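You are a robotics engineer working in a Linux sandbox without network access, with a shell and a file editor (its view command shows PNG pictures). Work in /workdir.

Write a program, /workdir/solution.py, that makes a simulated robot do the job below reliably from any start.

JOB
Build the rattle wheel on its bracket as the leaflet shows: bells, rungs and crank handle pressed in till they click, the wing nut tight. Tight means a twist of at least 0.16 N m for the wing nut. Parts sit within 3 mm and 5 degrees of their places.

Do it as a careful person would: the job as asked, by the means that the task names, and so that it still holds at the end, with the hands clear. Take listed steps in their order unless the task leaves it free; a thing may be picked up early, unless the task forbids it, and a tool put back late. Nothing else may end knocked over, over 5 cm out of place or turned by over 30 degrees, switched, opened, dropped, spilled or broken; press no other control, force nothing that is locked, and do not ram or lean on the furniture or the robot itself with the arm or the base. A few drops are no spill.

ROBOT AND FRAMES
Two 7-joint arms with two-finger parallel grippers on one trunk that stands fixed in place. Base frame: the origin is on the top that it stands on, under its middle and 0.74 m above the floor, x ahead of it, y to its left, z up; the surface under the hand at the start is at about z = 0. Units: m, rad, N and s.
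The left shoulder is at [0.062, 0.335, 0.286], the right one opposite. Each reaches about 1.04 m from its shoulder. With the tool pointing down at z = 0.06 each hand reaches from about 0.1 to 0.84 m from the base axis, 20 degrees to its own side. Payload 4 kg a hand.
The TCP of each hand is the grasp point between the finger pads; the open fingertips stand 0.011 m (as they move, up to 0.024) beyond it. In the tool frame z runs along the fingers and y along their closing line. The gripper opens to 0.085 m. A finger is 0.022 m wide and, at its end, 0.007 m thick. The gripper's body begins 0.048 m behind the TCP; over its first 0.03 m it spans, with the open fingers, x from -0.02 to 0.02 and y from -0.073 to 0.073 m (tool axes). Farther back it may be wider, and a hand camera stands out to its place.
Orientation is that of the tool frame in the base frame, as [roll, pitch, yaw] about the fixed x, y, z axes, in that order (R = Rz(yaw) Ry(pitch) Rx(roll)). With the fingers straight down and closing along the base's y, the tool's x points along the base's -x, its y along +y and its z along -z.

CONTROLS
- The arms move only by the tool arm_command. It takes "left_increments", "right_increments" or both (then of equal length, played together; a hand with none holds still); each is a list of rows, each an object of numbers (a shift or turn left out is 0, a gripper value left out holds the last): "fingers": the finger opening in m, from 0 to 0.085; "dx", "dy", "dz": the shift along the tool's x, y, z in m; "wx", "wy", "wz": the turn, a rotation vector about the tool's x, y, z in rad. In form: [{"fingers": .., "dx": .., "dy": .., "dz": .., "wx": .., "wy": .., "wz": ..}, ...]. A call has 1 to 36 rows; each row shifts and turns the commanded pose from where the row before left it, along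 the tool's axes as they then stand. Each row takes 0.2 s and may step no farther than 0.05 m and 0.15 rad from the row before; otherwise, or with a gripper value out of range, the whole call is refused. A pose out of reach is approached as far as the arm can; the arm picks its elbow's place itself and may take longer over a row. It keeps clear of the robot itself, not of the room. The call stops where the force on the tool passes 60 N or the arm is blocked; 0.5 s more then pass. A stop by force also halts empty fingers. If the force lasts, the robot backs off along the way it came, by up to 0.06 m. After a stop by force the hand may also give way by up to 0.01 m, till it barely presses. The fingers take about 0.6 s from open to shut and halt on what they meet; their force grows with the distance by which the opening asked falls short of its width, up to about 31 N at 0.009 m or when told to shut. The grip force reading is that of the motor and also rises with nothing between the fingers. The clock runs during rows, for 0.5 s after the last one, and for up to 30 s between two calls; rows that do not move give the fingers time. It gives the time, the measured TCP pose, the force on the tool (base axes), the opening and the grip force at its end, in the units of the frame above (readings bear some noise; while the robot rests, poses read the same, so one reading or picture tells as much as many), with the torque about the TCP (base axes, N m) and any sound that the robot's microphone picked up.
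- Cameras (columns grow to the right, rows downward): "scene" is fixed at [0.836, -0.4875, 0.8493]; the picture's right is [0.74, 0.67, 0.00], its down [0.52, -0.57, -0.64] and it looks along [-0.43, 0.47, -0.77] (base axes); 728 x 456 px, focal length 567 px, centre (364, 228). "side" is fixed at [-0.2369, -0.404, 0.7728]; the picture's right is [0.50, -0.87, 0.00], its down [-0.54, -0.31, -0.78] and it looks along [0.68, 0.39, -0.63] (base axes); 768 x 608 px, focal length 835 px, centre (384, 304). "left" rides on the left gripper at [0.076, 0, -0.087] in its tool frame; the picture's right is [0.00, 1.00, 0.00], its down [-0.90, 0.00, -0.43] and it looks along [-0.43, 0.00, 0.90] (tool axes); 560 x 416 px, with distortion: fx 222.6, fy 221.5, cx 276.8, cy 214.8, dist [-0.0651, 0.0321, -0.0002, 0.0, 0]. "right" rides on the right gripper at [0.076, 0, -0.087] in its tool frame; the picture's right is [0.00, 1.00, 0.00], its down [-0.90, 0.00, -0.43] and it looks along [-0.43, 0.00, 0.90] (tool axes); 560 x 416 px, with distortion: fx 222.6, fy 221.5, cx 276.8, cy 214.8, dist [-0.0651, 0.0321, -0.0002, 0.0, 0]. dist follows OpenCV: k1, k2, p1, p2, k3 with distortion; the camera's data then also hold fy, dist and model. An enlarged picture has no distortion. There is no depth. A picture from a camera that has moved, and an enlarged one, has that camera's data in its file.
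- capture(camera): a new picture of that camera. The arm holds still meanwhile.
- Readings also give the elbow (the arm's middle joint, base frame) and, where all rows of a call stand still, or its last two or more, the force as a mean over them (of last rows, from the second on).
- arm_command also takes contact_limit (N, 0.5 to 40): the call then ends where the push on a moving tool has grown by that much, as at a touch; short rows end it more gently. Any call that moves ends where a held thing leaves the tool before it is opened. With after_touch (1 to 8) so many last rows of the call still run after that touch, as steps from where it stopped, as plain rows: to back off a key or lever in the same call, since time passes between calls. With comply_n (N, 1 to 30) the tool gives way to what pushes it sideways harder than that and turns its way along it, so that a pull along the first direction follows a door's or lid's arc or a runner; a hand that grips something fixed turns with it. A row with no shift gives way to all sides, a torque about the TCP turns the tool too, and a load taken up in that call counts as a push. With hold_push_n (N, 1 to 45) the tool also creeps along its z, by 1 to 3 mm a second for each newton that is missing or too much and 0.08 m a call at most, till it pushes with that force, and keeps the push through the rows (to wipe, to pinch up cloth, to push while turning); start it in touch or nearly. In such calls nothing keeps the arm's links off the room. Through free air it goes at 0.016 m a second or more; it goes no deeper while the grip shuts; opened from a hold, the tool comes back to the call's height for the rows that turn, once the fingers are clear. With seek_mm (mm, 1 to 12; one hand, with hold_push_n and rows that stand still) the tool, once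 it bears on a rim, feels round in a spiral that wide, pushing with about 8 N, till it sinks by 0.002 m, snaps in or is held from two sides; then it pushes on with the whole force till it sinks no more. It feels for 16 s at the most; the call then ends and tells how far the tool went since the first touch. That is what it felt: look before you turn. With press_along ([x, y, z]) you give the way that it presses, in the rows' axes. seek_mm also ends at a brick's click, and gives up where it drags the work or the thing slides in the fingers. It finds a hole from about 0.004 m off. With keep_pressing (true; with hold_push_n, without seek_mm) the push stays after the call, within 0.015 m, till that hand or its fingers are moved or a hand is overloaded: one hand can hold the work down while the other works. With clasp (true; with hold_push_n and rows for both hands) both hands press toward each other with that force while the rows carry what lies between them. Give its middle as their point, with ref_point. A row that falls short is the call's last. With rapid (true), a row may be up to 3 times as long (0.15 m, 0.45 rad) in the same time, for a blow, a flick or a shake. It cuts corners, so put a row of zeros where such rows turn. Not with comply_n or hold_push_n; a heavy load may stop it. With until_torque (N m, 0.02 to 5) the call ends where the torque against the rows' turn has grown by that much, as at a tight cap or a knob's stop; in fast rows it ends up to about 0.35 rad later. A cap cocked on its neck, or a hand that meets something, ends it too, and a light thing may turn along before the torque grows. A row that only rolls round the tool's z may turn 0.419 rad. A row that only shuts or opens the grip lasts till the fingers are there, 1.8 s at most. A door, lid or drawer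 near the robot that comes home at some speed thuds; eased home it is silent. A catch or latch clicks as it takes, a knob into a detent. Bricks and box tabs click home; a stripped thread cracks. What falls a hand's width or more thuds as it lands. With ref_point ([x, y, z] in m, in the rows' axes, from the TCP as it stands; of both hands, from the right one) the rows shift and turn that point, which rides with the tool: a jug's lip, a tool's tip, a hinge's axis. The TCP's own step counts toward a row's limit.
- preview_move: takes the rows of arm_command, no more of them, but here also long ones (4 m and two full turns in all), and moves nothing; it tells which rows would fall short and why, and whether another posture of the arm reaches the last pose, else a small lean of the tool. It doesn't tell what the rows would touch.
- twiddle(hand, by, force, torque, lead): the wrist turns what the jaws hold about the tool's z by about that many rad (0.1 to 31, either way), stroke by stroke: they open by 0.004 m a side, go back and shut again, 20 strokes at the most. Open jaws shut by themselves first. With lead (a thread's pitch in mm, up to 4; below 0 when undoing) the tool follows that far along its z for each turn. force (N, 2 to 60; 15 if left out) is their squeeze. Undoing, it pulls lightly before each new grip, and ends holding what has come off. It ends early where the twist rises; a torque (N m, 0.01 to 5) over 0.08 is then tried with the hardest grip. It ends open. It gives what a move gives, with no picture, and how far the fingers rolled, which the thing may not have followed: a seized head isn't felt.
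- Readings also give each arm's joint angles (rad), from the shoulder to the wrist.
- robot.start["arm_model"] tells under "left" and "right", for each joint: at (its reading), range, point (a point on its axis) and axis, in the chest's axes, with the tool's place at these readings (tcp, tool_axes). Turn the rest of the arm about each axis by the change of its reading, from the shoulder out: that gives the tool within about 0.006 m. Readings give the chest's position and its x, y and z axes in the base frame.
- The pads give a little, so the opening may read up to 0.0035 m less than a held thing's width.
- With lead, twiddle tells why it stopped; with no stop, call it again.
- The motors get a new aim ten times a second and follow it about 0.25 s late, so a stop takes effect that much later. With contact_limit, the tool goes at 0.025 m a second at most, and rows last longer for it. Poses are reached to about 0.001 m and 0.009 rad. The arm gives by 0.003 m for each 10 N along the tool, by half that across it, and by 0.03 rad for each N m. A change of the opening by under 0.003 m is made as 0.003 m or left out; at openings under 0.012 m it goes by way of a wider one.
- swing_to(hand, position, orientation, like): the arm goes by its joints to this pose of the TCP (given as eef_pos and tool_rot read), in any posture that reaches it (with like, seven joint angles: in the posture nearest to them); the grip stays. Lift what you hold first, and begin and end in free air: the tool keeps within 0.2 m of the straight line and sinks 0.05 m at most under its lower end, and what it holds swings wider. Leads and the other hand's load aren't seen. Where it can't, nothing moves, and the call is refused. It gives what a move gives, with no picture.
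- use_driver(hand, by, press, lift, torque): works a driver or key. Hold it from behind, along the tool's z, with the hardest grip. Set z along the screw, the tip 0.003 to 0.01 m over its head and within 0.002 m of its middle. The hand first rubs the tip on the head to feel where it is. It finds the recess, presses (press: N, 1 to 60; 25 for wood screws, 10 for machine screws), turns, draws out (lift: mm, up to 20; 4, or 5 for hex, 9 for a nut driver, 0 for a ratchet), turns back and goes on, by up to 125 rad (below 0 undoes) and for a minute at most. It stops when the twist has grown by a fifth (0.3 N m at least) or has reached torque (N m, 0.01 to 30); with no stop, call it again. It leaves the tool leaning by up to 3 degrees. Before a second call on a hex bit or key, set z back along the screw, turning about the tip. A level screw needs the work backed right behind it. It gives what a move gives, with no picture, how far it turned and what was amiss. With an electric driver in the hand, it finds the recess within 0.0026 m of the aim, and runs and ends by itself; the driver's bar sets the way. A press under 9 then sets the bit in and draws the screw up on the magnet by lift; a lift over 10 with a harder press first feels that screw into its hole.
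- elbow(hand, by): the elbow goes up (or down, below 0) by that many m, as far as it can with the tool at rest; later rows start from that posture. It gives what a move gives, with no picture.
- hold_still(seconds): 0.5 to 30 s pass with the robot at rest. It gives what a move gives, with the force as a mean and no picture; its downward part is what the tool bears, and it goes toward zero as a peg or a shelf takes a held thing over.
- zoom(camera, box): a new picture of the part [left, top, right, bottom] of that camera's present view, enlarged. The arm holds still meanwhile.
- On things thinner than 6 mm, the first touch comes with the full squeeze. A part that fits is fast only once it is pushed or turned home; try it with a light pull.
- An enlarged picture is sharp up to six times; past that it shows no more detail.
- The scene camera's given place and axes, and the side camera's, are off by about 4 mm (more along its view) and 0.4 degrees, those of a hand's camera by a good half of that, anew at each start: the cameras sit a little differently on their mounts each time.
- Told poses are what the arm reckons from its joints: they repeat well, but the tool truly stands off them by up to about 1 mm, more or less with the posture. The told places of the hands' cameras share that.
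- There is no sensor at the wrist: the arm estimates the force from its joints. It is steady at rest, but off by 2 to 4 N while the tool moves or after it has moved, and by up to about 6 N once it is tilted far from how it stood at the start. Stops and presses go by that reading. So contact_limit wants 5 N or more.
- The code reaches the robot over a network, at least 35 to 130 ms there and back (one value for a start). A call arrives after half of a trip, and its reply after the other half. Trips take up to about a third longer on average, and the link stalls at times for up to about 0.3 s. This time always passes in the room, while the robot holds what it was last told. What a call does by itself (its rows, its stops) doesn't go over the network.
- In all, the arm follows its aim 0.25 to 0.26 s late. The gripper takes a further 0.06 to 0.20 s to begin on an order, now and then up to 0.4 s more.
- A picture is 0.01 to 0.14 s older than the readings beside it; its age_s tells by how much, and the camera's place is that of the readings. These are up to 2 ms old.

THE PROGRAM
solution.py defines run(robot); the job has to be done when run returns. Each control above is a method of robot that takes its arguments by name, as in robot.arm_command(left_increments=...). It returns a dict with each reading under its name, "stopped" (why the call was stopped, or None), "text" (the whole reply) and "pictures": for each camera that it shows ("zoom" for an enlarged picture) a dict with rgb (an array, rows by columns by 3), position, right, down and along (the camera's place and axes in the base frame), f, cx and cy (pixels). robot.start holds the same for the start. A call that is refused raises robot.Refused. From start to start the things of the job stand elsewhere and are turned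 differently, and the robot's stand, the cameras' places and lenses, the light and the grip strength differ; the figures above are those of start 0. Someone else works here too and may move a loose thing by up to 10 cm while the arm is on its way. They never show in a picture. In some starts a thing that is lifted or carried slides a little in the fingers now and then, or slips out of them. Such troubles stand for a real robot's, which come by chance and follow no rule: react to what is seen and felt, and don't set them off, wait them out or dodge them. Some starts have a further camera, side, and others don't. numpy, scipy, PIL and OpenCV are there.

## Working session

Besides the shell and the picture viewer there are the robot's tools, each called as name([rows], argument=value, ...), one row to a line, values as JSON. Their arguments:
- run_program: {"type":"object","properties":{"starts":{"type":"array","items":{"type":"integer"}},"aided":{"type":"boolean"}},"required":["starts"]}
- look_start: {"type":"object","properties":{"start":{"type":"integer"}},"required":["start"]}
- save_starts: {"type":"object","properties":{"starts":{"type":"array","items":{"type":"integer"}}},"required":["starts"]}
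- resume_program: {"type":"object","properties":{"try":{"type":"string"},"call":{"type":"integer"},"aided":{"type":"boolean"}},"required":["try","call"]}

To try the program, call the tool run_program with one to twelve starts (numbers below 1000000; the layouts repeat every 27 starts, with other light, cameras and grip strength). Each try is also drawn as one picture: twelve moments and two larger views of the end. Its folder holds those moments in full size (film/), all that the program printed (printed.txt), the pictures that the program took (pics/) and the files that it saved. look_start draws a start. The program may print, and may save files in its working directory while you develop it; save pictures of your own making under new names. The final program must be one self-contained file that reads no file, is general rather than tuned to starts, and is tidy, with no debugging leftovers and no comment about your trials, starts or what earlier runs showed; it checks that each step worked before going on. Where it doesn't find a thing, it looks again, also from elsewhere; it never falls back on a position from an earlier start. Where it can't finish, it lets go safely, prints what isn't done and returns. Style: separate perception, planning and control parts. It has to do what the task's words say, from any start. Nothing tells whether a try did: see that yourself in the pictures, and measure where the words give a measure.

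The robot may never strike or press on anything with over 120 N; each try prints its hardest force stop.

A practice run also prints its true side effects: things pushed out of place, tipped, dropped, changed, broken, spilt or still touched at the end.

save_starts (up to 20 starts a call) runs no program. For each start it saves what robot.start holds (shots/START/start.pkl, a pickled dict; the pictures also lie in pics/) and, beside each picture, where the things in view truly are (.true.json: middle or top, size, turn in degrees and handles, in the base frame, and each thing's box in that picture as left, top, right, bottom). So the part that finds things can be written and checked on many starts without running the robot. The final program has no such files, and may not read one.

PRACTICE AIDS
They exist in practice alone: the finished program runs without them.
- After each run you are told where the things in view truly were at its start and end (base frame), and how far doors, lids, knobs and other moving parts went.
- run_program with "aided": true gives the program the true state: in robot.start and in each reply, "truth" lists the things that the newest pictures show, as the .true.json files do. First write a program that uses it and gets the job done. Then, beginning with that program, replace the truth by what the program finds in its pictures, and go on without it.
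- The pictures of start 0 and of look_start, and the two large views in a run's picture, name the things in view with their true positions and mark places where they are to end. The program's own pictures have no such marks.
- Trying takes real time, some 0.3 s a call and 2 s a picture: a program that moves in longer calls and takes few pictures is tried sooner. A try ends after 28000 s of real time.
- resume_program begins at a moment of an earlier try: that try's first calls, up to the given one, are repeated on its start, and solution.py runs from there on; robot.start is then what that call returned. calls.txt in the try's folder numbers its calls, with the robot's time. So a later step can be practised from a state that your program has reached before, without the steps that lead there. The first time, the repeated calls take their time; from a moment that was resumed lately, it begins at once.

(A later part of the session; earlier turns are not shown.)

```bash
cd /workdir && cat src/80_handler.py
```

```text
# ======================================================================================
# Handling: taking parts, setting them down, and picking up those that have fallen
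# ======================================================================================

class Handler(Observer):
    def __init__(self, robot):
        super().__init__(robot)
        self.cleared = []  # spots of the table that something has been taken from
        self.first_sight = NO_FIX  # the held part in the tool frame, as it showed when it was taken

    def fetch(self, part, goals, free_yaw, entry):
        """Takes a part for one of the poses that `goals()` gives, and returns the one that the grasp suits."""
        for _ in range(6):
            if part.astray:
                self.search(part)
            else:
                self.overlook()
            plan = None
            if lean_of(part.pose) < DEG and not (part.shape is COVER and apart(part.pose, self.axle) < 10):
                plan = self.approach(part, lambda: plan_transfer(self.world, self.arms, part, goals(), free_yaw, entry))
            if plan:
                self.grasp(part, plan)
                return plan.goal
            if not part.astray:
                self.rescue(part)
        raise Setback(f'the {part.shape.name} could not be taken')

    def approach(self, part, planner):
        """Goes before a part and looks at it, till it is where the plan takes it to be. Returns that plan.

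        Returns None if there is no plan, or if the part is gone; it is then marked as astray.
        """
        for _ in range(4):
            plan = planner()
            if plan is None:
                return None
            self.take_arm(plan.arm)
            before = part.pose
            self.travel(before @ plan.grasp @ shift(z=-LOOK_BACK), plan.width + ROOM_TO_CLOSE)
            if not self.spot(part) and not part.settled:
                part.failed.append(before @ plan.grasp)
                break
            moved = untwist(inverse(before) @ part.pose)
            if np.linalg.norm(moved[:3]) < 4 and np.linalg.norm(moved[3:]) < 8 * DEG:
                return plan
        part.astray = True
        return None

    def grasp(self, part, plan):
        arm, tool, lying_at = self.arm, part.pose @ plan.grasp, part.pose
        part.astray = True
        part.failed.append(tool)
        arm.glide(arm.line(tool @ shift(z=-26), 15))
        if arm.run(arm.line(tool, 5), contact_limit=8):
            if apply(inverse(tool), arm.pose[:3, 3])[2] < -3:
                raise Setback(f'the fingers met something on the way to the {part.shape.name}')
            arm.nudge((0, 0, 0.8))
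        arm.set_gap(0)
        if abs(arm.gap - plan.width + 0.5) > 2.5:
            arm.set_gap(plan.width + ROOM_TO_CLOSE)
            raise Setback(f'the fingers did not close on the {part.shape.name}')
        local = inverse(arm.pose) @ part.pose
        local[1, 3] = 0 if lean_of(part.pose) < DEG else inverse(plan.grasp)[1, 3]
        part.put(arm.pose @ local, arm)
        arm.held, part.astray, part.failed, part.finds = part, False, [], []
        if apply(lying_at, part.shape.solids.surface(5))[:, 2].min() < 3:
            self.cleared.append(shift(*middle_of(part.shape, lying_at)[:2]))
        self.first_sight = self.look_in_hand((0.5, 0.5, 0, 0, 0, 0.1 * (part.shape in (HUB, COVER, NUT))))
        if plan.pull.any():
            arm.nudge((0, 0, 1), plan.pull, step=5, contact_limit=6)

    def view_in_hand(self):
        part = self.arm.held
        return self.arm.look(middle_of(part.shape, part.pose), 2.3 * part.shape.radius + 0.5 * part.shape.height + 12)

    def look_in_hand(self, freedom):
        """The held part's fix in the tool frame."""
        arm, part = self.arm, self.arm.held
        fix = fit([self.view_in_hand()], part.shape, part.pose, freedom, self.world.screens(part), widths=(9, 5, 3))
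        return fix._replace(pose=inverse(arm.pose) @ fix.pose)

    def check_hold(self):
        """Finds out whether the part has slid in the fingers, and takes that into account."""
        arm, part, first = self.arm, self.arm.held, self.first_sight
        if first.support < CLUTTER:
            return
        view, was, screens = self.view_in_hand(), arm.pose @ first.pose, self.world.screens(part)
        fixes = [fit([view], part.shape, shift(z=rise) @ was, (0.1, 0.1, 3 * (rise != 0), 0, 0, 0), screens)
                 for rise in (0, -1.5, -4, -6.5, -9, -11.5, 1.5, 4)]
        fix = max(fixes, key=lambda each: each.support + 0.05 * (each is fixes[0]))
        slide = fix.pose[2, 3] - was[2, 3]
        if fix.support < 0.55 * first.support:
            raise Setback(f'the {part.shape.name} has turned in the fingers')
        if abs(slide) > 1:
            part.put(shift(z=slide) @ part.pose, arm)
            self.first_sight = first._replace(pose=inverse(arm.pose) @ shift(z=slide) @ was)

    def carry(self, goal):
        """Takes the held part to a pose."""
        self.travel(goal @ inverse(self.arm.held.local))

    def align(self, goal):
        self.arm.settle(goal @ inverse(self.arm.held.local))

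    def let_go(self, pose, carrier=None):
        arm, part = self.arm, self.arm.held
        arm.held = None
        part.put(pose, carrier)
        arm.set_gap(arm.gap + ROOM_TO_CLOSE + 0.5)
        return part

    def clearings(self):
        """Flat spots that were seen to bear nothing but known things."""
        return self.cleared + [self.world.one(HOLDER).pose @ spot for spot in HOLDER_CLEARINGS]

    def set_down(self, goal):
        """Lowers the held part to a clear spot and leaves it; where it comes to rest has to be seen."""
        arm = self.arm
        self.carry(shift(z=14) @ goal)
        if arm.nudge((0, 0, -19), step=4, contact_limit=7):
            arm.nudge((0, 0, 1))
        part = self.let_go(goal)
        arm.glide(arm.line(shift(z=6) @ arm.aim @ shift(z=-30), 10))
        arm.glide(arm.line(shift(z=part.shape.height) @ arm.aim, 20))
        part.astray = True

    def rescue(self, part):
        """Takes a part as it lies, and stands it up on a clear spot, or at least lays it there more handily."""
        spots = self.clearings() + [shift(*middle_of(part.shape, part.pose)[:2])] * int(part.pose[2, 3] < 14)
        plan = self.approach(part, lambda: plan_rescue(self.world, self.arms, part, spots))
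        if plan:
            self.grasp(part, plan)
            self.set_down(plan.goal)
        elif not part.astray:
            self.push_clear(part)

    def push_clear(self, part):
        """Pushes a part that lies too cramped to be taken more into the open."""
        plan = plan_push(self.world, self.arms, part)
        if plan is None:
            part.astray = True
            raise Setback(f'no way to get at the {part.shape.name}')
        arm, tool, slide = plan
        self.take_arm(arm)
        self.travel(tool @ shift(z=-LOOK_BACK), 0)
        part.astray = True
        if not arm.run(arm.line(tool, 5), contact_limit=8):
            arm.nudge(slide, contact_limit=8)
            part.put(shift(*(arm.pose - tool)[:2, 3]) @ part.pose)
        arm.glide(arm.line(arm.aim @ shift(z=-LOOK_BACK), 10))

    def put_aside(self):
        """Stands the held part on a clear spot, so that it can be taken anew."""
        arm, part = self.arm, self.arm.held
        turn = about('z', heading_of(inverse(part.local)))
        _, goal = plan_set_down(self.world, arm, part, inverse(part.local @ turn), arm.gap, self.clearings(), True)
        if goal is None:
            self.let_go(part.pose).astray = True
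        else:
            self.set_down(goal @ inverse(turn))
```

```bash
cd /workdir && cat src/35_search.py src/40_world.py
```

```text
def facing(point, eye):
    """A frame at a point, with its z toward the eye."""
    toward = unit(eye - point)
    return twist(np.r_[point, unit(np.cross((0, 0, 1), toward)) * np.arccos(toward[2])])


def middle_of(shape, pose):
    return apply(pose, (0, 0, shape.height / 2))


def attitudes(shape, fineness):
    """The ways that a loose part may be turned about its middle, in groups of like lean."""
    leans = {RUNG: (0, 20, 45, 70, 90), SPACER: (0, 30, 60, 90), WASHER: (0, 30, 60, 90), HUB: (0, 15, 30, 50),
             COVER: (0, 15, 30, 50), NUT: (0, 90, 180)}.get(shape, (0, 30, 60, 82, 110, 140, 180))
    for lean in np.array(leans) * DEG:
        swing = shape.radius if shape is NUT else np.sin(lean) * max(shape.height / 2, 0.4 * shape.radius)
        spins = np.array([70, 110]) * DEG if shape is NUT and np.sin(lean) > 0.5 else [0.0]
        yield [about('z', yaw) @ about('y', lean) @ about('z', spin) @ shift(z=-shape.height / 2)
               for yaw in np.linspace(0, TURN, int(TURN * swing / fineness) + 1, endpoint=False) for spin in spins]


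def outlines_like(view, shape, point, reach):
    """Poses, any way up, that give a part an outline like some in the picture within reach of a point."""
    frame = facing(point, view.eye)
    square = view.in_frame(frame)
    cell = max(view.pixel_size(point), np.hypot(shape.radius, shape.height / 2) / 28, 0.7)
    poses = []
    for group in attitudes(shape, 3 * cell):
        stencils = []
        for attitude in group:
            pose = inverse(frame) @ shift(*point) @ attitude
            points, directions = shape.edges(pose, square.eye, 1.5 * cell)
            seen = ~shape.solids.moved(pose).hide(square.eye, points)
            spots = square.onto_level(points[seen], 0)
            along = unit(square.onto_level((points + 0.01 * directions)[seen], 0) - spots)
            stencils += [(shift(z=rise) @ pose, spots / (1 - rise / square.eye[2]), along, np.zeros(len(spots), int))
                         for rise in (-18, 0, 18, 36)]
        for _, pose in match_stencils(square, stencils, [np.zeros(3)], cell, reach, 8):
            aside = middle_of(shape, pose) * (1, 1, 0)
            swung = shift(*square.eye) @ facing(np.zeros(3), square.eye - aside) @ shift(*-square.eye)
            poses.append(frame @ swung @ shift(*-aside) @ pose)
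    return poses


def rests(shape, pose, solids):
    """Whether a part in this pose touches the table or a thing, and does not lie within one."""
    skin = shape.solids.surface(3.0)
    core = (skin - (0, 0, shape.height / 2)) * 0.75 + (0, 0, shape.height / 2)
    skin, core = apply(pose, skin), apply(pose, core[np.hypot(*core[:, :2].T) > 4.3])
    solids = solids + TABLE
    return solids.gaps(skin).min() < 3 and skin[:, 2].min() > -3 and (solids.gaps(core).min(0) < 0).mean() < 0.25


def find_part(views, shape, point, reach, screens):
    """The best fix of a loose part that may lie any way up near a point, from two or more views."""
    def glimpse(others, pose):
        return sum((EdgeProbe(view, shape, pose, screens, 5).match(pose, 5.0)[2] - CLUTTER).sum() for view in others)

    def merit(fix):
        lean = lean_of(fix.pose)
        steady = min(lean, abs(lean - LYING.get(shape, np.pi / 2))) < 6 * DEG
        plausible = share_in_sight(views, shape, fix) > 0.33 and rests(shape, fix.pose, screens)
        return evidence(fix) + 0.5 * steady if plausible else -np.inf

    fixes = [NO_FIX]
    for view in views:
        others = [other for other in views if other is not view]
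        alone = [fit([view], shape, pose, ANY_WAY, widths=(6, 3)) for pose in outlines_like(view, shape, point, reach)]
        for fix in sorted(alone, key=evidence, reverse=True)[:12]:
            sight = unit(view.eye - middle_of(shape, fix.pose))
            poses = [shift(*sight * rise) @ fix.pose for rise in range(-33, 34, 3)]
            poses = [pose for pose in poses if apply(pose, shape.cloud)[:, 2].min() > -6]
            if poses:
                fixes.append(fit(views, shape, max(poses, key=lambda pose: glimpse(others, pose)), ANY_WAY, screens))
    best = max(fixes, key=merit)
    if not np.isfinite(merit(best)) or not best.count:
        return NO_FIX
    pivot = shift(z=BALL if shape is BELL else shape.height / 2)
    if shape in PEGS:
        poses = [best.pose @ about('z', spin * DEG) for spin in range(10, 60, 10)]
    else:
        poses = [shift(*(best.pose @ pivot)[:3, 3]) @ attitude @ shift(z=shape.height / 2) @ inverse(pivot)
                 for group in attitudes(shape, 6) for attitude in group]
    likely = sorted(poses, key=lambda pose: -glimpse(views, pose))[:8]
    return max([best] + [fit(views, shape, pose, ANY_WAY, screens) for pose in likely], key=merit)


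def come_to_rest(views, shape, pose, screens, levels):
    """A found pose made exact: upright if it is nearly so, and lying on a level if it nearly does."""
    if shape in TWO_ENDED and pose[2, 2] < 0:
        pose = pose @ end_over_end(shape)
    if lean_of(pose) < 7 * DEG:
        guess = upright(*middle_of(shape, pose) - (0, 0, shape.height / 2), yaw_of(pose))
        pose = fit(views, shape, guess, (2, 2, 2, 0, 0, 0.1), screens, widths=(6, 3)).pose
    drop = min(apply(pose, shape.solids.surface(2.0))[:, 2].min() - np.array(levels), key=abs)
    return shift(z=-drop) @ pose if abs(drop) < 1.8 else pose


def first_hit(eye, ray, solids):
    """The point on a falling ray that lies just over the table or the first thing on it."""
    points = eye + np.outer((np.arange(140, 5, -3) - eye[2]) / min(ray[2], -1e-3), ray)
    hits = np.nonzero((solids + TABLE).gaps(points + (0, 0, -9), 3).min(0) < 0)[0]
    return points[hits[0] if len(hits) else -1]


def changes(before, after, solids):
    """Where two views from about the same place differ: (point, area)."""
    corners = after.size * np.array([(0.1, 0.1), (0.9, 0.1), (0.9, 0.9), (0.1, 0.9)])
    far = apply(after.camera, np.c_[(corners - after.centre) / after.focal, np.ones(4)] * 380)
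    warp = cv2.getPerspectiveTransform(before.project(far).astype(np.float32), corners.astype(np.float32))
    old = cv2.warpPerspective(before.image, warp, tuple(map(int, after.size)), borderMode=cv2.BORDER_REPLICATE)
    old *= np.median((after.image + 5) / (old + 5), axis=(0, 1))
    near = np.ones((3, 3), np.uint8)
    beyond = np.maximum(after.image - cv2.dilate(old, near), cv2.erode(old, near) - after.image)
    changed = (np.linalg.norm(np.maximum(beyond, 0), axis=2) > max(12, 4 * after.grain)).astype(np.uint8)
    count, labels = cv2.connectedComponents(cv2.dilate(changed, near, iterations=2))
    found = []
    for label in range(1, count):
        pixels = np.argwhere((labels == label) & (changed > 0))[:, ::-1]
        if len(pixels) > 3:
            ray = after.camera[:3, :3] @ np.r_[(pixels.mean(0) - after.centre) / after.focal, 1]
            point = first_hit(after.eye, ray, solids)
            found.append((point, len(pixels) * after.pixel_size(point) ** 2))
    return found


def bare_spots(view, middle, radius, screens):
    """Spots around a point where nothing but the table's wood shows within a radius, known things aside."""
    steps = np.arange(-42, 43) * 10.0
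    grid = np.stack(np.meshgrid(steps, steps, [0.0]), -1)[:, :, 0] + middle * (1, 1, 0)
    points = grid.reshape(-1, 3)
    colours = view.colours(points) + 1
    known = screens.gaps(points, 12).min(0) < 12
    seen = view.holds(view.project(points)) & ~known & ~(screens + view.screens).hide(view.eye, points)
    ratios = colours / np.median(colours[seen & (np.linalg.norm(points - middle, axis=1) < 180)], axis=0)
    bare = seen & (np.abs(np.log(ratios.mean(1))) < 0.55) & (np.ptp(np.log(ratios), axis=1) < 0.25)

    def share(marked, reach):
        disc_mask = cv2.getStructuringElement(cv2.MORPH_ELLIPSE, (2 * int(reach / 10) + 1,) * 2).astype(np.float32)
        return cv2.filter2D(marked.reshape(grid.shape[:2]).astype(np.float32), -1, disc_mask / disc_mask.sum(),
                            borderType=cv2.BORDER_CONSTANT)

    good = (share(bare, radius) > 0.93) & (share(bare | known, radius + 35) > 0.88)
    return list(grid[good])


def leads(befores, afters, shape, last_seen, solids, moved):
    """The points where a lost part may have come to rest, by what has changed; the likeliest first.

    Changes at solids that are known to have moved count for little.
    """
    size = shape.radius * max(shape.height, shape.radius)
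    blobs = [(point, min(area / size, 1, 8 * size / area) * (0.15 if (moved.gaps(point[None]) < 14).any() else 1))
             for before, after in zip(befores, afters) for point, area in changes(before, after, solids)]
    points = []
    blobs = [blob for blob in blobs if np.linalg.norm((blob[0] - last_seen)[:2]) < 450]
    while blobs and len(points) < 5:
        def score(blob):
            near = sum(weight for point, weight in blobs if np.linalg.norm(point - blob[0]) < 25)
            return (near + blob[1]) / (1 + (np.linalg.norm((blob[0] - last_seen)[:2]) / 200) ** 2)

        best = max(blobs, key=score)
        if score(best) < 0.1:
            break
        points.append(best[0])
        blobs = [blob for blob in blobs if np.linalg.norm(blob[0] - best[0]) > 30 + shape.radius / 2]
    return points


class Thing:
    """Something whose place is known; it moves with its carrier, if it has one."""

    def __init__(self, shape, pose, carrier=None):
        self.shape, self.mounted = shape, False
        self.astray = False  # it has to be looked for; its pose is where it was last known to be
        self.settled = False  # the last search found it where it was thought to be
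        self.failed = []  # tool poses at which taking it went wrong
        self.finds = []  # where searches have found it since it was last held
        self.put(pose, carrier)

    def put(self, pose, carrier=None):
        self.carrier, self.local = carrier, inverse(carrier.pose) @ pose if carrier else pose

    @property
    def pose(self):
        return self.carrier.pose @ self.local if self.carrier else self.local

    def rides_on(self, other):
        return self is other or isinstance(self.carrier, Thing) and self.carrier.rides_on(other)


class World:
    """What is known of the things on the table."""

    def __init__(self):
        self.things = []

    def add(self, shape, pose, carrier=None):
        self.things.append(Thing(shape, pose, carrier))
        return self.things[-1]

    def lay_out(self, views, least_score):
        """Adds the things as they stand before the work begins. Returns the first that is not found, if any."""
        middle, reach = (520, 0), 850
        for shape in (FULL_HOLDER, BRACKET, HUB, COVER, LEAFLET):
            found = find_on_table(views, shape, middle, reach, self.screens())
            if not found or found[0][0] < least_score:
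                return shape
            pose = found[0][1]
            if shape is FULL_HOLDER:
                holder_thing = self.add(HOLDER, pose)
                for part, seat in HOLDER_SEATS:
                    self.add(part, pose @ seat, holder_thing)
                middle, reach = pose[:2, 3], 400
            else:
                self.add(shape, pose)
            if shape is BRACKET:
                self.add(AXLE, pose)
                middle, reach = pose[:2, 3], 500
        return None

    def all(self, shape):
        return [thing for thing in self.things if thing.shape is shape]

    def one(self, shape):
        return self.all(shape)[0]

    def free_sockets(self, shape):
        """The places on a disc that still wait for a part of this shape, in the disc's frame."""
        disc_shape, seat, _ = SOCKETS[shape]
        places = [on_circle(RUNG_CIRCLE, angle) for angle in HOLE_ANGLES] if shape is RUNG else PEGS[disc_shape][1]
        taken = [thing.local for thing in self.all(shape) if thing.mounted]
        return [place @ shift(z=seat) for place in places if all(apart(place, other) > 5 for other in taken)]

    def moved_since(self, poses):
        """The room that things took up, and take up now, which have moved since they had these poses."""
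        moved = Solids()
        for thing, old in zip(self.things, poses):
            if np.abs(apply(old, (40, 0, 0)) - apply(thing.pose, (40, 0, 0))).max() > 2:
                moved = sum(map(thing.shape.hull.moved, [old] if thing.astray else [old, thing.pose]), moved)
        return moved

    def apart_from(self, subject):
        return [thing for thing in self.things if not (thing.astray or subject and thing.rides_on(subject))]

    def screens(self, subject=None):
        """What may hide the subject."""
        return sum((thing.shape.solids.moved(thing.pose) for thing in self.apart_from(subject)), Solids())

    def obstacles(self, subject=None):
        return sum((thing.shape.hull.moved(thing.pose) for thing in self.apart_from(subject)), Solids())

    def riders(self, subject):
        """What a thing carries, as (shape, pose in its frame)."""
        return [(thing.shape, inverse(subject.pose) @ thing.pose) for thing in self.apart_from(None)
                if thing is not subject and thing.rides_on(subject)]

    def assembly(self, subject):
        """One shape for a thing and all that it carries."""
        return subject.shape.joined(self.riders(subject))
```

```bash
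cd /workdir && cat src/50_planning.py
```

```text
# ======================================================================================
# Planning: how to hold each part, and the ways between
# ======================================================================================

Grip = namedtuple('Grip', 'width floor')  # floor: how far over the part's underside the fingers end
GRIPS = {SPACER: Grip(20, 4), HUB: Grip(26, 36), BELL: Grip(20, 11), RUNG: Grip(12, 44),
         COVER: Grip(28, 12.5), WASHER: Grip(24, 1.3), NUT: Grip(17.6, 2.5), CRANK: Grip(19, 14)}
# Where else a fallen part can be held: (height on its axis, width there).
HOLDS = {SPACER: [(7, 20)], WASHER: [(3, 24)], NUT: [(13, 37)], BELL: [(BALL, 20), (4, 12)],
         CRANK: [(21.5, 19), (5, 15)], RUNG: [(height, 12) for height in (43, 55, 32, 21, 9)], HUB: [], COVER: []}
PAD_SPOTS = [(0, 8), (6, 5), (-6, 5), (0, 4.5), (7, 3), (-7, 3)]  # from the pads' middle line and from their end
ROOM_TO_CLOSE = 12  # the jaws come open by this much more than the part's width
LOOK_BACK = 45  # a part is looked at from this far before its grasp
LONGEST_REACH, SHORTEST_REACH = 722, 262
WIDEST_ROLL = 150 * DEG
PARKING_HEIGHT = 430
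FIRST_TURN = -60 * DEG  # starts the wing nut on its thread
FORK_GAP, FORK_OPEN, FORK_PLAY = 21, 48, 30 * DEG  # the fingers as a fork that drives the nut by its wings
FORK_SWING = 105 * DEG  # a stroke runs from this roll to its opposite
HEADINGS = np.arange(0, 360, 15) * DEG
TILTS = np.array([0, 10, -10, 20, 30, 40, 50, 60]) * DEG
FIXTURES = (TABLE + stack((60, 0, 130), (35, 130, 900))
            + stack((50, 0, 350)).moved(shift(62, 335)) + stack((50, 0, 350)).moved(shift(62, -335)))

# grasp: the tool's pose in the part's frame; pull: the level shift that frees the part before it is lifted
Transfer = namedtuple('Transfer', 'cost arm grasp width goal pull', defaults=[np.zeros(3)])


def pointing(heading, tilt=0.0):
    """The tool turned fingers down, its camera toward the heading, its fingers swung that way by the tilt."""
    return about('z', heading) @ about('y', -tilt) @ about('x', np.pi)


def heading_of(tool):
    return bearing(tool[:2, 1]) + np.pi / 2


def grasp_on(grip, heading, tilt):
    """The tool's pose in a part's frame. A tilted hand takes the part near the low corner of its pads."""
    aside = np.clip(tilt / (15 * DEG), -1, 1) * 5
    rise = (11 - abs(aside)) * abs(np.sin(tilt))
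    return shift(z=grip.floor + rise) @ pointing(heading, tilt) @ shift(aside, 0, -fingertip(grip.width))


def wrist_of(tool):
    return apply(tool, (0, 0, -WRIST_BEHIND_TCP))


def roll_of(arm, tool):
    """About how far the last joint stands from its middle, where the camera faces away from the shoulder."""
    return wrap(heading_of(tool) - bearing(wrist_of(tool) - arm.shoulder))


def elbow_of(arm, wrist):
    """Where the elbow is if it stands straight over the line from the shoulder to the wrist."""
    ahead = unit(wrist - arm.shoulder)
    length = np.clip(np.linalg.norm(wrist - arm.shoulder), 110, UPPER_ARM + FOREARM)
    along = (length ** 2 + UPPER_ARM ** 2 - FOREARM ** 2) / (2 * length)
    up = unit((0, 0, 1) - ahead * ahead[2])
    return arm.shoulder + along * ahead + np.sqrt(max(UPPER_ARM ** 2 - along ** 2, 0)) * up


def posture(arm, tool):
    """The joint angles for a tool pose, with the elbow up."""
    wrist = wrist_of(tool)
    elbow, azimuth = elbow_of(arm, wrist), bearing(wrist - arm.shoulder)
    upper, fore = (np.arctan2(link[0], link[2])
                   for link in apply(about('z', -azimuth), [elbow - arm.shoulder, wrist - elbow]))
    hand = about('y', -fore) @ about('z', -azimuth) @ tool
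    return np.array([azimuth, upper, 0.0, wrap(fore - upper), -bearing(hand[:2, 2]), lean_of(hand),
                     np.arctan2(hand[2, 1], hand[2, 0])])


def forearm_cloud(arm, tool):
    """Points under and beside the forearm."""
    wrist = wrist_of(tool)
    side = unit(np.cross((0, 0, 1), wrist - arm.shoulder))
    line = np.linspace(wrist, elbow_of(arm, wrist), 12)
    return np.vstack([line - (0, 0, 50), line + 42 * side - (0, 0, 30), line - 42 * side - (0, 0, 30)])


def strain(arm, tool):
    """The cost of a pose to the arm; infinite out of reach."""
    reach = np.linalg.norm(wrist_of(tool) - arm.shoulder)
    if not SHORTEST_REACH < reach < LONGEST_REACH:
        return np.inf
    swivel, bend, roll = np.abs(posture(arm, tool)[4:])
    roll = max(roll, abs(roll_of(arm, tool)))
    if roll > WIDEST_ROLL or swivel > 1.7 or not 0.35 < bend < 2.0:
        return np.inf
    return (max(0, reach - 685) / 30) ** 2 + max(0, 310 - reach) / 30 + 0.5 * (roll / WIDEST_ROLL) ** 4


def crowding(arm, tool, gap, obstacles):
    """The cost of the hand's nearness to things; infinite where it would touch."""
    cloud = np.vstack([apply(tool, hand_cloud(round(gap))), forearm_cloud(arm, tool)])
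    distances = (obstacles + FIXTURES).gaps(cloud).min(1)
    return np.inf if distances.min() < 0.8 else float((2 * np.maximum(0, 1 - distances / 12) ** 3
                                                       + 0.1 * (1 - distances / 30)).sum())


def pose_cost(arm, tools, gap, obstacles, passed=()):
    """The cost of standing at each of the tool poses, and of reaching the passed ones."""
    cost = max(strain(arm, tool) for tool in list(tools) + list(passed))
    if np.isfinite(cost):
        cost += max(crowding(arm, tool, gap, obstacles) for tool in tools)
    return cost


def pick_cost(arm, part, tool, gap, obstacles):
    """The cost of coming in along the tool to take a part, and of lifting it."""
    way_in = [tool, tool @ shift(z=-LOOK_BACK / 2), tool @ shift(z=-LOOK_BACK)]
    lifted = shift(z=70 if part.shape.radius < 30 else 30) @ tool
    mishaps = sum(np.linalg.norm(untwist(inverse(tool) @ other) / np.repeat((25, 0.4), 3)) < 1 for other in part.failed)
    return pose_cost(arm, way_in, gap, obstacles, [lifted]) + 3 * mishaps


def tilt_cost(tilt):
    return abs(tilt) / (14 * DEG) + 0.2 * (tilt < 0)


def plan_transfer(world, arms, part, goals, free_yaw, entry):
    """The cheapest way to take a part to one of the goal poses, coming down on it from the height `entry`.

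    The first arm is preferred. With free_yaw the part may end turned any way about the vertical.
    The wing nut is taken with its wings between the fingers, and so that it can be given its first turn.
    """
    grip, obstacles = GRIPS[part.shape], world.obstacles(part)
    gap = grip.width + ROOM_TO_CLOSE
    headings = np.array([0, np.pi]) if part.shape is NUT else HEADINGS
    best = None
    for arm_index, arm in enumerate(arms):
        for tilt in TILTS:
            base = tilt_cost(tilt) + 6 * arm_index
            if best and base > best.cost:
                continue

            @functools.lru_cache(maxsize=None)
            def place_cost(goal_index, heading):
                goal = goals[goal_index]
                tool = goal @ grasp_on(grip, heading * DEG, tilt)
                passed = [shift(z=entry - goal[2, 3]) @ tool]
                if part.shape is NUT:
                    passed.append(goal @ grasp_on(grip, heading * DEG + FIRST_TURN, tilt))
                return pose_cost(arm, [tool], gap, obstacles, passed)

            for heading in headings:
                grasp = grasp_on(grip, heading, tilt)
                tool = part.pose @ grasp
                cost = base + pick_cost(arm, part, tool, gap, obstacles)
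                if not np.isfinite(cost) or best and cost > best.cost:
                    continue
                for index in range(len(goals)):
                    for spin in HEADINGS if free_yaw else (0.0,):
                        goal = goals[index] @ about('z', spin)
                        rolls = [roll_of(arm, pose) for pose in (arm.pose, tool, goal @ grasp)]
                        total = (cost + place_cost(index, round((heading + spin) / DEG) % 360)
                                 + 0.08 * np.abs(np.diff(rolls)).sum())
                        if np.isfinite(total) and (best is None or total < best.cost):
                            best = Transfer(total, arm, grasp, grip.width, goal)
    return best


def way_out(part, tool, gap, obstacles):
    """The level pull that frees a taken part from what hangs over it, so that it can be lifted; or None."""
    skin = part.shape.solids.surface(4)
    cloud = np.vstack([apply(part.pose, skin[np.hypot(*skin[:, :2].T) > 5.5]), apply(tool, fingers(gap).surface(8))])
    allowed = np.minimum(obstacles.gaps(cloud).min(1) - 0.7, 1.0)
    pulls = [on_circle(radius, angle)[:3, 3] for radius in (10, 20, 35, 55) for angle in HEADINGS[::2]]
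    for pull in [np.zeros(3)] + pulls:
        steps = [pull + (0, 0, z) for z in range(6, 80, 9)]
        steps += [pull * share + (0, 0, 1) for share in np.linspace(1, 0, int(np.linalg.norm(pull) / 4), False)]
        if all((obstacles.gaps(cloud + step, 3).min(1) > allowed).all() for step in steps):
            return pull
    return None


def any_grasps(part):
    """All ways to hold a part that lies anyhow: (cost, turn, hold, width), the grasp being turn @ hold.

    The turn leaves the part's shape as it is; the hold closes along the turned part's y, or on its two ends.
    """
    shape = part.shape
    holds = [(0.0, grasp_on(GRIPS[shape], 0, tilt), GRIPS[shape].width) for tilt in TILTS]
    for (rank, (height, width)), (aside, depth) in itertools.product(enumerate(HOLDS[shape]), PAD_SPOTS):
        holds += [(0.3 * rank + (8 - depth) / 5,
                   shift(z=height) @ pointing(0, tilt) @ shift(aside, 0, depth - fingertip(width)), width)
                  for tilt in np.r_[-140:-20:15, 0, 35:150:10] * DEG]
    if shape in (SPACER, BELL, RUNG, CRANK):
        lying = about('y', LYING.get(shape, np.pi / 2))
        span = apply(lying, shape.solids.surface(2.0))[:, 0]
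        width = shape.height + (shape in LYING)
        middle = inverse(lying) @ shift((span.min() + span.max()) / 2, 0, middle_of(shape, lying)[2])
        holds += [(2 + (8 - depth) / 5, middle @ pointing(heading) @ shift(aside, 0, depth - fingertip(width)), width)
                  for aside, depth in PAD_SPOTS for heading in (np.pi / 2, -np.pi / 2)]
    for flip in [np.eye(4)] + [end_over_end(shape)] * (shape in TWO_ENDED):
        downhill = bearing(-(part.pose @ flip)[2, :2])
        for heading in downhill + HEADINGS:
            for cost, hold, width in holds:
                across_wings = width > GRIPS[NUT].width
                if shape is not NUT or abs(wrap(heading - np.pi / 2 * across_wings, np.pi)) < 0.13 + 0.3 * across_wings:
                    yield cost, flip @ about('z', heading), hold, width


def plan_set_down(world, arm, part, hold, width, spots, standing):
    """The cheapest (cost, pose) for a held part on one of the clear spots, standing or lying handily."""
    shape, obstacles = part.shape, world.obstacles(part)
    attitude = about('y', 0 if standing else np.sign(hold[0, 2]) * LYING.get(shape, np.pi / 2))
    attitude = shift(z=-apply(attitude, shape.solids.surface(2.0))[:, 2].min()) @ attitude
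    attitude = shift(*-middle_of(shape, attitude) * (1, 1, 0)) @ attitude
    next_hold = shift(z=shape.height * 0.6) @ pointing(0, np.sign(hold[0, 2]) * 55 * DEG) @ shift(z=-28)
    next_hold = next_hold @ about('z', np.pi * (hold[0, 2] < 0))
    options = []
    for spot, heading in itertools.product(spots, HEADINGS):
        goal = upright(*spot[:3, 3], heading) @ attitude
        ease = strain(arm, goal @ hold) + 0.3 * abs(roll_of(arm, goal @ hold))
        if not standing:
            ease += min(8, strain(arm, goal @ next_hold) + 0.3 * abs(roll_of(arm, goal @ next_hold)))
        options.append((ease + (spot[2, 3] > 10) + apart(spot, part.pose) / 400, goal))
    best, gap = (np.inf, None), width + ROOM_TO_CLOSE
    for cost, goal in sorted(options, key=lambda option: option[0]):
        if cost >= best[0]:
            break
        if obstacles.gaps(apply(shift(z=10) @ goal, shape.cloud)).min() > 7:
            cost += pose_cost(arm, [goal @ hold, goal @ hold @ shift(z=-30)], gap, obstacles)
            if not standing and cost < best[0]:
                cost += min(8, crowding(arm, goal @ next_hold, gap, obstacles) / 2)
            best = min(best, (cost, goal), key=lambda option: option[0])
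    return best


def plan_rescue(world, arms, part, spots):
    """How to take a part that lies anyhow, and where to set it down: standing if that can be done."""
    obstacles, placings = world.obstacles(part), {}
    picks = []
    for cost, turn, hold, width in any_grasps(part):
        tool = part.pose @ turn @ hold
        tips = apply(tool, [(x, y * (width / 2 + 14), fingertip(width)) for x in (-11, 11) for y in (-1, 1)])
        if tool[2, 2] < -0.45 and abs(tool[2, 1]) < 0.6 and tips[:, 2].min() > 0.6:
            standing = hold[2, 2] < -0.4 and hold[0, 2] > -0.6
            cost += 2 * abs(tool[2, 1]) + 2 * (1 + tool[2, 2]) + (2 * (1 + hold[2, 2]) if standing else 7)
            picks += [(cost + 6 * index + strain(arm, tool), arm, turn, hold, width, standing)
                      for index, arm in enumerate(arms)]
    best = Transfer(np.inf, None, None, 0, None)
    for cost, arm, turn, hold, width, standing in sorted(picks, key=lambda pick: pick[0]):
        if cost >= best.cost - 1:
            break
        tool = part.pose @ turn @ hold
        cost += pick_cost(arm, part, tool, width + ROOM_TO_CLOSE, obstacles) - strain(arm, tool)
        if cost >= best.cost - 1:
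            continue
        key = (arm.side, hold.tobytes())
        if key not in placings:
            placings[key] = plan_set_down(world, arm, part, hold, width, spots, standing)
        placing, goal = placings[key]
        pull = way_out(part, tool, width, obstacles) if cost + placing < best.cost else None
        if pull is not None:
            best = Transfer(cost + placing, arm, turn @ hold, width, goal @ inverse(turn), pull)
    return best if best.arm else None


def free_slides(world, part):
    """The level shifts that a part can make, as (cost, shift); those that end in the open cost least."""
    obstacles, middle = world.obstacles(part), middle_of(part.shape, part.pose)
    skin = apply(part.pose, part.shape.solids.surface(4))
    allowed = np.minimum(obstacles.gaps(skin).min(1), 0) - 2.5
    walls = [yaw_of(world.one(shape).pose) + angle for shape in (HOLDER, BRACKET) for angle in HEADINGS[::6]]
    for angle in np.r_[walls, HEADINGS]:
        for length in range(8, 130, 8):
            slide = on_circle(length, angle)[:3, 3]
            if (obstacles.gaps(skin + slide, 3).min(1) < allowed).any():
                break
            if length % 24 == 0:
                room = obstacles.gaps(middle + slide + [(0, 0, 20), (0, 0, 45), (0, 0, 70)], 60).min(0).mean()
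                yield (60 - room) / 4 + length / 40, slide


def plan_push(world, arms, part):
    """A stroke of the shut fingers that brings a part more into the open: (arm, first tool pose, shift), or None."""
    obstacles, middle = world.obstacles(part), middle_of(part.shape, part.pose)
    skin, tips = apply(part.pose, part.shape.solids.surface(4)), fingers(0).surface(4) - (0, 0, fingertip(0))
    options, tilts = [], np.array([0, -15, 20, 40, 58]) * DEG
    for (cost, slide), heading, tilt in itertools.product(free_slides(world, part), HEADINGS[::3], tilts):
        way, hand = unit(slide), pointing(bearing(slide) + heading, tilt)
        points = apply(hand, tips)
        rise = skin[:, 2].min() + 1.5 - points[:, 2].min()
        back = (points[points[:, 2] + rise < skin[:, 2].max()] @ way).max() - ((skin - middle) @ way).min() + 3
        for aside in (0, 5, -5):
            tip = np.r_[(middle - back * way + aside * np.cross(way, (0, 0, 1)))[:2], rise]
            options += [(cost + tilt_cost(tilt) / 2 + abs(aside) / 10 + 6 * index, arm,
                         shift(*tip) @ hand @ shift(z=-fingertip(0)), slide) for index, arm in enumerate(arms)]
    for _, arm, tool, slide in sorted(options, key=lambda option: option[0]):
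        tools = [tool, tool @ shift(z=-LOOK_BACK / 2), tool @ shift(z=-LOOK_BACK)]
        tools += [shift(*slide * share) @ tool for share in (1, 0.5, 0.25, 0.75)]
        if (all(np.isfinite(strain(arm, each)) for each in tools)
                and all(np.isfinite(crowding(arm, each, 0, obstacles)) for each in tools)):
            return arm, tool, slide
    return None


def plan_stance(world, arm, pose, grip, gap, subject=None, back=0.0, rolls=None):
    """The cheapest tool pose for a grip on something upright at a pose, drawn back along the tool."""
    obstacles, outward = world.obstacles(subject), bearing(pose[:3, 3] - arm.shoulder)
    best, best_cost = None, np.inf
    for tilt in TILTS:
        if tilt_cost(tilt) > best_cost:
            continue
        for heading in outward + (HEADINGS if rolls is None else np.array(rolls)):
            tool = shift(*pose[:3, 3]) @ grasp_on(grip, heading, tilt) @ shift(z=-back)
            cost = tilt_cost(tilt) + pose_cost(arm, [tool], gap, obstacles, [shift(z=25) @ tool])
            cost += 0.15 * abs(roll_of(arm, tool) - roll_of(arm, arm.pose))
            if cost < best_cost:
                best, best_cost = tool, cost
    return best


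def plan_stroke(world, arm, handle, grip, angle):
    """A grasp on a handle of the wheel, and how much of the angle the hand can turn the wheel by."""
    wheel, gap, step = world.one(HUB), grip.width + ROOM_TO_CLOSE, np.sign(angle) * HEADINGS[1]
    centre, needed = shift(*wheel.pose[:3, 3]), int(np.ceil(angle / step))
    riders = sum((thing.shape.hull.moved(thing.pose) for thing in world.things
                  if thing.rides_on(wheel) and thing is not handle), Solids())
    fixed = world.obstacles(wheel)
    best = (np.inf, None, 0.0)
    for tilt, heading in itertools.product(TILTS[:6], HEADINGS):
        tool = shift(*handle.pose[:3, 3]) @ grasp_on(grip, heading, tilt)
        tools = [centre @ about('z', k * step) @ inverse(centre) @ tool for k in range(needed + 1)]
        strains = [max(strain(arm, each), strain(arm, shift(z=30) @ each)) for each in tools]
        count = int(np.argmax(np.isinf(strains + [np.inf]))) - 1
        if count > 0:
            turned = min(count * abs(step), abs(angle))
            cost = tilt_cost(tilt) + max(strains[:count + 1]) + 3 * (np.ceil(abs(angle) / turned - 1e-6) - 1)
            if cost < best[0]:
                cost += crowding(arm, tool, gap, riders)
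                cost += max(crowding(arm, each, gap, fixed) for each in tools[:count + 1])
                best = min(best, (cost, tool, np.sign(angle) * turned), key=lambda option: option[0])
    return best[1:]


def plan_fork(world, arm, nut_thing, seat):
    """The tool pose in the middle of a stroke that rolls the fingers around the wing nut."""
    outward, obstacles = bearing(seat[:3, 3] - arm.shoulder), world.obstacles(nut_thing)
    best, best_cost = None, np.inf
    for lean in np.array([0, 3, 5, 7, 10, 13, 16, 20]) * DEG:
        tool = shift(*seat[:3, 3] + (0, 0, 11)) @ pointing(outward, lean) @ shift(z=6 - fingertip(FORK_GAP))
        rolled = [tool @ about('z', roll) for roll in np.linspace(-FORK_SWING, FORK_SWING, 7)]
        cost = lean / (5 * DEG) + pose_cost(arm, rolled, FORK_OPEN, obstacles, [shift(z=20) @ tool])
        if cost < best_cost:
            best, best_cost = tool, cost
    return best


def parking(arm):
    """A tool pose out of the way."""
    side = np.sign(arm.shoulder[1])
    return shift(*arm.shoulder[:2] + (270, side * 110), PARKING_HEIGHT) @ pointing(side * -100 * DEG)


def lookout(arm, number):
    """One of several tool poses from which the camera looks down on the arm's half of the table."""
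    ahead, aside = ((450, 200), (520, 380), (350, 60))[number % 3]
    return shift(ahead, np.sign(arm.shoulder[1]) * aside, PARKING_HEIGHT) @ pointing(0, 25 * DEG)


def plan_overview(world, arm):
    """A tool pose from which the camera overlooks the holder, the axle and the way between them."""
    ends = np.array([world.one(shape).pose[:3, 3] for shape in (HOLDER, AXLE)])
    middle, across, obstacles = ends.mean(0), bearing(ends[1] - ends[0]) + np.pi / 2, world.obstacles()
    best, best_cost = None, np.inf
    for heading in across + np.array([0, 20, -20, 180, 160, 200]) * DEG:
        for tilt in np.array([12, 25, 0, 38, -12]) * DEG:
            for distance in (340, 300, 260):
                tool = shift(*middle) @ pointing(heading, tilt) @ shift(0, 0, 87 - 0.97 * distance)
                tool = tool @ shift(x=0.22 * distance - 76)
                cost = (abs(tilt - 12 * DEG) / (15 * DEG) + (340 - distance) / 50 + abs(np.sin(heading - across))
                        + 0.5 * abs(roll_of(arm, tool)) + strain(arm, tool))
                if cost < best_cost and crowding(arm, tool, 85, obstacles) < 0.5:
                    best, best_cost = tool, cost
    return best


def plan_views(world, arm, point):
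    """Up to three tool poses from which the camera sees a point, from well-spread directions."""
    obstacles, screens = world.obstacles(), world.screens()
    around = point + 8 * unit(np.array(list(itertools.product((-1, 0, 1), (-1, 0, 1), (0, 1)))))
    options = []
    for heading, tilt in itertools.product(HEADINGS[::2], np.array([-22, -8, 15, 32, 48, 62]) * DEG):
        for distance in (210, 280):
            tool = shift(*point) @ pointing(heading, tilt) @ shift(0.27 * distance - 76, 0, 87 - 0.96 * distance)
            cost, eye = strain(arm, tool), (tool @ CAMERA_MOUNT)[:3, 3]
            if np.isfinite(cost) and posture(arm, tool)[5] > 0.6 and crowding(arm, tool, 85, obstacles) < 0.5:
                options.append((cost + abs(tilt - 15 * DEG) + 0.3 * abs(roll_of(arm, tool))
                                + 6 * screens.hide(eye, around).mean(), tool, unit(eye - point)))
                break
    chosen = []
    while len(chosen) < min(3, len(options)):
        chosen.append(min(options, key=lambda option: option[0] + sum(
            5 * max(0.0, 1 - np.linalg.norm(option[2] - other[2]) / 0.8) ** 2 for other in chosen)))
    return sorted((option[1] for option in chosen), key=lambda tool: roll_of(arm, tool))


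class HeightMap:
    """How high things stand at and near each spot of the table."""
    CELL, CORNER, MARGIN = 3.0, np.array([-300.0, -1200.0]), 12.0

    def __init__(self, things):
        self.heights = np.zeros((600, 800), np.float32)
        for thing in things:
            points = apply(thing.pose, thing.shape.cloud)
            np.maximum.at(self.heights, self.cells(points), points[:, 2])
        size = 2 * int(self.MARGIN / self.CELL) + 1
        self.heights = cv2.dilate(self.heights, cv2.getStructuringElement(cv2.MORPH_ELLIPSE, (size, size)))

    def cells(self, points):
        index = np.round((points[:, :2] - self.CORNER) / self.CELL).astype(int)
        return tuple(np.clip(index, 0, np.array(self.heights.shape) - 1).T)

    def lift_needed(self, points):
        return max(0.0, float((self.heights[self.cells(points)] + self.MARGIN - points[:, 2]).max()))


def between(start, goal, turn, share):
    """A pose part way from one to the other, the heading turning by the given angle in all."""
    lean = untwist(inverse(about('z', turn) @ start) @ goal)[3:]
    pose = about('z', turn * share) @ start @ twist(np.r_[0, 0, 0, lean * share])
    pose[:3, 3] = start[:3, 3] + (goal[:3, 3] - start[:3, 3]) * share
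    return pose


def plan_way(world, arm, goal, gap, held):
    """Tool poses from where the arm is to over the goal, lifted just enough to pass over everything."""
    start = arm.aim
    turn = roll_of(arm, goal) - roll_of(arm, start) + wrap(
        bearing(wrist_of(goal) - arm.shoulder) - bearing(wrist_of(start) - arm.shoulder))
    lean = np.linalg.norm(untwist(inverse(about('z', turn) @ start) @ goal)[3:])
    count = int(max(np.linalg.norm(goal[:3, 3] - start[:3, 3]) / 12, (abs(turn) + lean) / 0.07)) + 1
    shares = np.linspace(0, 1, count + 1)
    poses = [between(start, goal, turn, share) for share in shares]
    cloud = np.vstack([hand_cloud(round(gap)), hand_cloud(round(arm.gap))]
                      + ([apply(held.local, held.shape.cloud)] if held else []))
    heights = HeightMap(world.apart_from(held))
    lifts = np.array([heights.lift_needed(np.vstack([apply(pose, cloud), forearm_cloud(arm, pose)])) for pose in poses])
    taut = lifts.copy()
    for i in range(count):
        for j in range(i + 2, count + 1):
            taut[i:j + 1] = np.maximum(taut[i:j + 1], np.linspace(lifts[i], lifts[j], j - i + 1))
    return [shift(z=lift) @ pose for lift, pose in zip(taut, poses)]
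```

```bash
cd /workdir && cat src/60_control.py
```

```text
# ======================================================================================
# Control: one arm with its gripper and camera
# ======================================================================================

CLICKS = ('snap', 'click')


class Setback(Exception):
    """A step did not work; it can be tried again."""


class Slipped(Setback):
    """The held part left the fingers."""


class FellShort(Setback):
    """The arm did not get where it was sent."""


class Impasse(Exception):
    """The job cannot go on."""


def zoom_box(pixel, half_height, size):
    """A box of the picture's own proportions about a pixel, moved to lie inside it."""
    size = np.array(size, float)
    half = np.clip(half_height / size[1], 1 / 12, 1 / 2) * size
    middle = np.clip(pixel, half, size - half)
    return [int(round(value)) for value in np.r_[middle - half, middle + half]]


class Arm:
    """Moves one arm by poses. `aim` follows the pose that the arm was last told; `pose` is the measured one."""

    def __init__(self, robot, side, sounds):
        self.robot, self.side, self.sounds = robot, side, sounds
        start = robot.start
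        model = start['arm_model'][side]
        self.shoulder = (np.array(start['chest position']) + model['point'][1] @ np.array(start['chest axes'])) * 1000
        self.senses = np.resize([np.sign(model['axis'][0][2]), 1], 7)  # the arms' joints count as mirror images
        self.lens = {key: start['pictures'][side][key] for key in ('f', 'cx', 'cy')}
        self.picture_size = start['pictures'][side]['rgb'].shape[1::-1]
        self.mount, self.calibrated, self.overview = CAMERA_MOUNT, False, None
        self.held, self.aim_is_sure = None, True
        self.read(start)
        self.aim = self.pose

    def read(self, reply):
        self.pose = shift(*np.array(reply[self.side + '_eef_pos']) * 1000)
        self.pose[:3, :3] = Rotation.from_euler('xyz', reply[self.side + '_tool_rot']).as_matrix()
        self.gap = reply[self.side + '_finger_gap'] * 1000
        self.force = np.array(reply[self.side + '_ft_force'], float)
        self.torque = np.array(reply[self.side + '_torque'], float)
        self.joints = np.array(reply[self.side + '_joint angles'], float)
        self.stopped = reply['stopped']
        self.sounds += [line for line in reply['text'].splitlines() if line.startswith('heard')]

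    def heard(self, *words):
        return any(word in sound for sound in self.sounds for word in words)

    def run(self, poses, gap=None, **options):
        """Plays one row for each pose. Returns whether a touch or a twist ended it early."""
        poses = list(poses)
        while poses:
            batch, poses = poses[:36], poses[36:]
            rows = []
            for before, after in zip([self.aim] + batch, batch):
                step = untwist(inverse(before) @ after) * [1e-3, 1e-3, 1e-3, 1, 1, 1]
                rows.append({key: float(value) for key, value in zip(('dx', 'dy', 'dz', 'wx', 'wy', 'wz'), step)
                             if abs(value) > 1e-7} or {'dz': 0.0})
            if gap is not None:
                rows[0]['fingers'] = min(gap, 85) / 1000
            self.read(self.robot.arm_command(**{self.side + '_increments': rows}, **options))
            self.aim = batch[-1]
            if self.stopped or 'hold_push_n' in options:
                self.aim, self.aim_is_sure = self.pose, False
            if self.held and gap is None and ('left the tool' in (self.stopped or '')
                                              or self.gap < GRIPS[self.held.shape].width / 3):
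                raise Slipped(f'the {self.held.shape.name} slipped out of the fingers')
            if self.stopped:
                if options:
                    return True
                raise Setback(f'the {self.side} arm was stopped: {self.stopped}')
        return False

    def line(self, goal, step, start=None):
        """Poses on the straight way to a goal."""
        start = self.aim if start is None else start
        turn = untwist(inverse(start) @ goal)[3:]
        count = int(max(np.linalg.norm(goal[:3, 3] - start[:3, 3]) / step, np.linalg.norm(turn) / 0.1)) + 1
        return [between(start, goal, 0.0, k / count) for k in range(1, count + 1)]

    def glide(self, poses, gap=None):
        """Runs through free air, and learns from where the arm comes to rest what it is truly told."""
        self.run(list(poses) + [poses[-1]], gap)
        miss = untwist(inverse(self.aim) @ self.pose)
        if np.linalg.norm(miss[:3]) > 12 or np.linalg.norm(miss[3:]) > 0.1:
            self.aim, self.aim_is_sure = self.pose, False
            raise FellShort(f'the {self.side} arm did not get where it was sent')
        self.aim = self.aim @ twist(miss * (0.4 if self.aim_is_sure else 1.0))
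        self.aim_is_sure = True

    @property
    def askew(self):
        """Whether the elbow or the wrist has swung so far aside that a joint might run into its stop."""
        return abs(self.joints[2]) > (1.2 if self.joints[1] > 0.1 else 0.6) or abs(self.joints[4]) > 1.9

    def swing(self, goal):
        """Goes by the joints to a pose in free air, and ends with the elbow up."""
        self.read(self.robot.swing_to(hand=self.side, position=(goal[:3, 3] / 1000).tolist(),
                                      orientation=Rotation.from_matrix(goal[:3, :3]).as_euler('xyz').tolist(),
                                      like=(posture(self, goal) * self.senses).tolist()))
        self.aim, self.aim_is_sure = self.pose, False

    def rise_to(self, height):
        """Goes straight up to a height, as far as it can."""
        self.run(self.line(shift(z=max(0, height - self.aim[2, 3])) @ self.aim, 30))
        self.aim, self.aim_is_sure = self.pose, False

    def settle(self, goal):
        """Goes to a nearby pose, and corrects till it stands there."""
        for _ in range(2):
            self.glide(self.line(goal, 15))
            miss = untwist(inverse(goal) @ self.pose)
            if np.linalg.norm((miss[:3] + np.cross(miss[3:], (0, 0, 40)))[:2]) < 0.7:
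                break

    def follow(self, way, goal, gap=None):
        """Rises to a way, follows it and comes down on the goal."""
        stride, poses = (30 if self.held else 42), []
        if way[0][2, 3] - self.aim[2, 3] > 1:
            first = shift(z=min(16, way[0][2, 3] - self.aim[2, 3])) @ self.aim
            poses += self.line(first, 8) + self.line(way[0], 22, first) + [way[0]]
        last = poses[-1] if poses else self.aim
        for pose, following in zip(way[1:], way[2:] + [None]):
            step = None if following is None else untwist(inverse(last) @ following)
            if step is None or np.linalg.norm(step[:3]) > stride or np.linalg.norm(step[3:]) > 0.148:
                step = untwist(inverse(last) @ pose)
                fits = np.linalg.norm(step[:3]) <= stride and np.linalg.norm(step[3:]) <= 0.148
                poses += [pose] if fits else self.line(pose, stride, last)
                last = pose
        if way[-1][2, 3] - goal[2, 3] > 1:
            poses += [way[-1]] + self.line(goal, 20, way[-1])
        self.glide(poses, gap)

    def nudge(self, *offsets, step=8, **options):
        """Shifts the tool by one offset after the other, along the base's axes."""
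        poses = [self.aim]
        for offset in offsets:
            poses += self.line(shift(*offset) @ poses[-1], step, poses[-1])
        return self.run(poses[1:], **options)

    def roll(self, angle, step, **options):
        """Turns the tool about its own z."""
        count = int(abs(angle) / step) + 1
        return self.run([self.aim @ about('z', angle * k / count) for k in range(1, count + 1)], **options)

    def swivel(self, point, angle):
        """Turns the tool about the vertical through a point; returns that turn as a pose."""
        turns = [shift(*point) @ about('z', each) @ shift(*-point)
                 for each in np.linspace(0, angle, int(abs(angle) / 0.12) + 2)[1:]]
        self.run([turn @ self.aim for turn in turns + turns[-1:]])
        return turns[-1]

    def press(self, force, travel):
        """Pushes down till it clicks, the force is reached or the tool has sunk by `travel`, and eases off.

        Under load the arm creeps outward, so it goes in steps and steers back to keep the push straight.
        """
        start, before, unloaded = self.pose[:3, 3], self.aim, self.force
        inward, level = unit((self.shoulder - start) * (1, 1, 0)), np.array([1.0, 1.0, 0.0])
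        for _ in range(20):
            if self.heard(*CLICKS) or self.force[2] > force - 1 or start[2] - self.pose[2, 3] > travel:
                break
            drift = (self.pose[:3, 3] - start - 0.1 * (self.force - unloaded)) * level
            step = np.clip((force - self.force[2]) / 2.5, 1.5, 4.0)
            self.nudge(step * (0.16 * inward - (0, 0, 1)) - 0.8 * drift, (0, 0, 0))
        self.run(self.line(shift(z=self.pose[2, 3] - start[2]) @ before, 6))

    def rest(self):
        """Reads the force and the twist at rest."""
        self.read(self.robot.hold_still(seconds=0.5))

    def set_gap(self, gap):
        self.run([self.aim], gap)

    def look(self, point, size):
        """A picture of about `size` mm around a point."""
        camera = self.pose @ self.mount
        local = apply(inverse(camera), point)
        ray = local[:2] / max(local[2], 1.0)
        pixel = ray * (1 - 0.05 * min(ray @ ray, 1.0)) * self.lens['f'] + (self.lens['cx'], self.lens['cy'])
        box = zoom_box(pixel, self.lens['f'] * size / 2 / max(local[2], 1.0), self.picture_size)
        picture = self.robot.zoom(camera=self.side, box=box)['pictures']['zoom']
        return View(picture, camera, fingers(self.gap).moved(self.pose))

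    def look_wide(self):
        return self.look(apply(self.pose @ self.mount, (0, 0, 300)), 1000)
```

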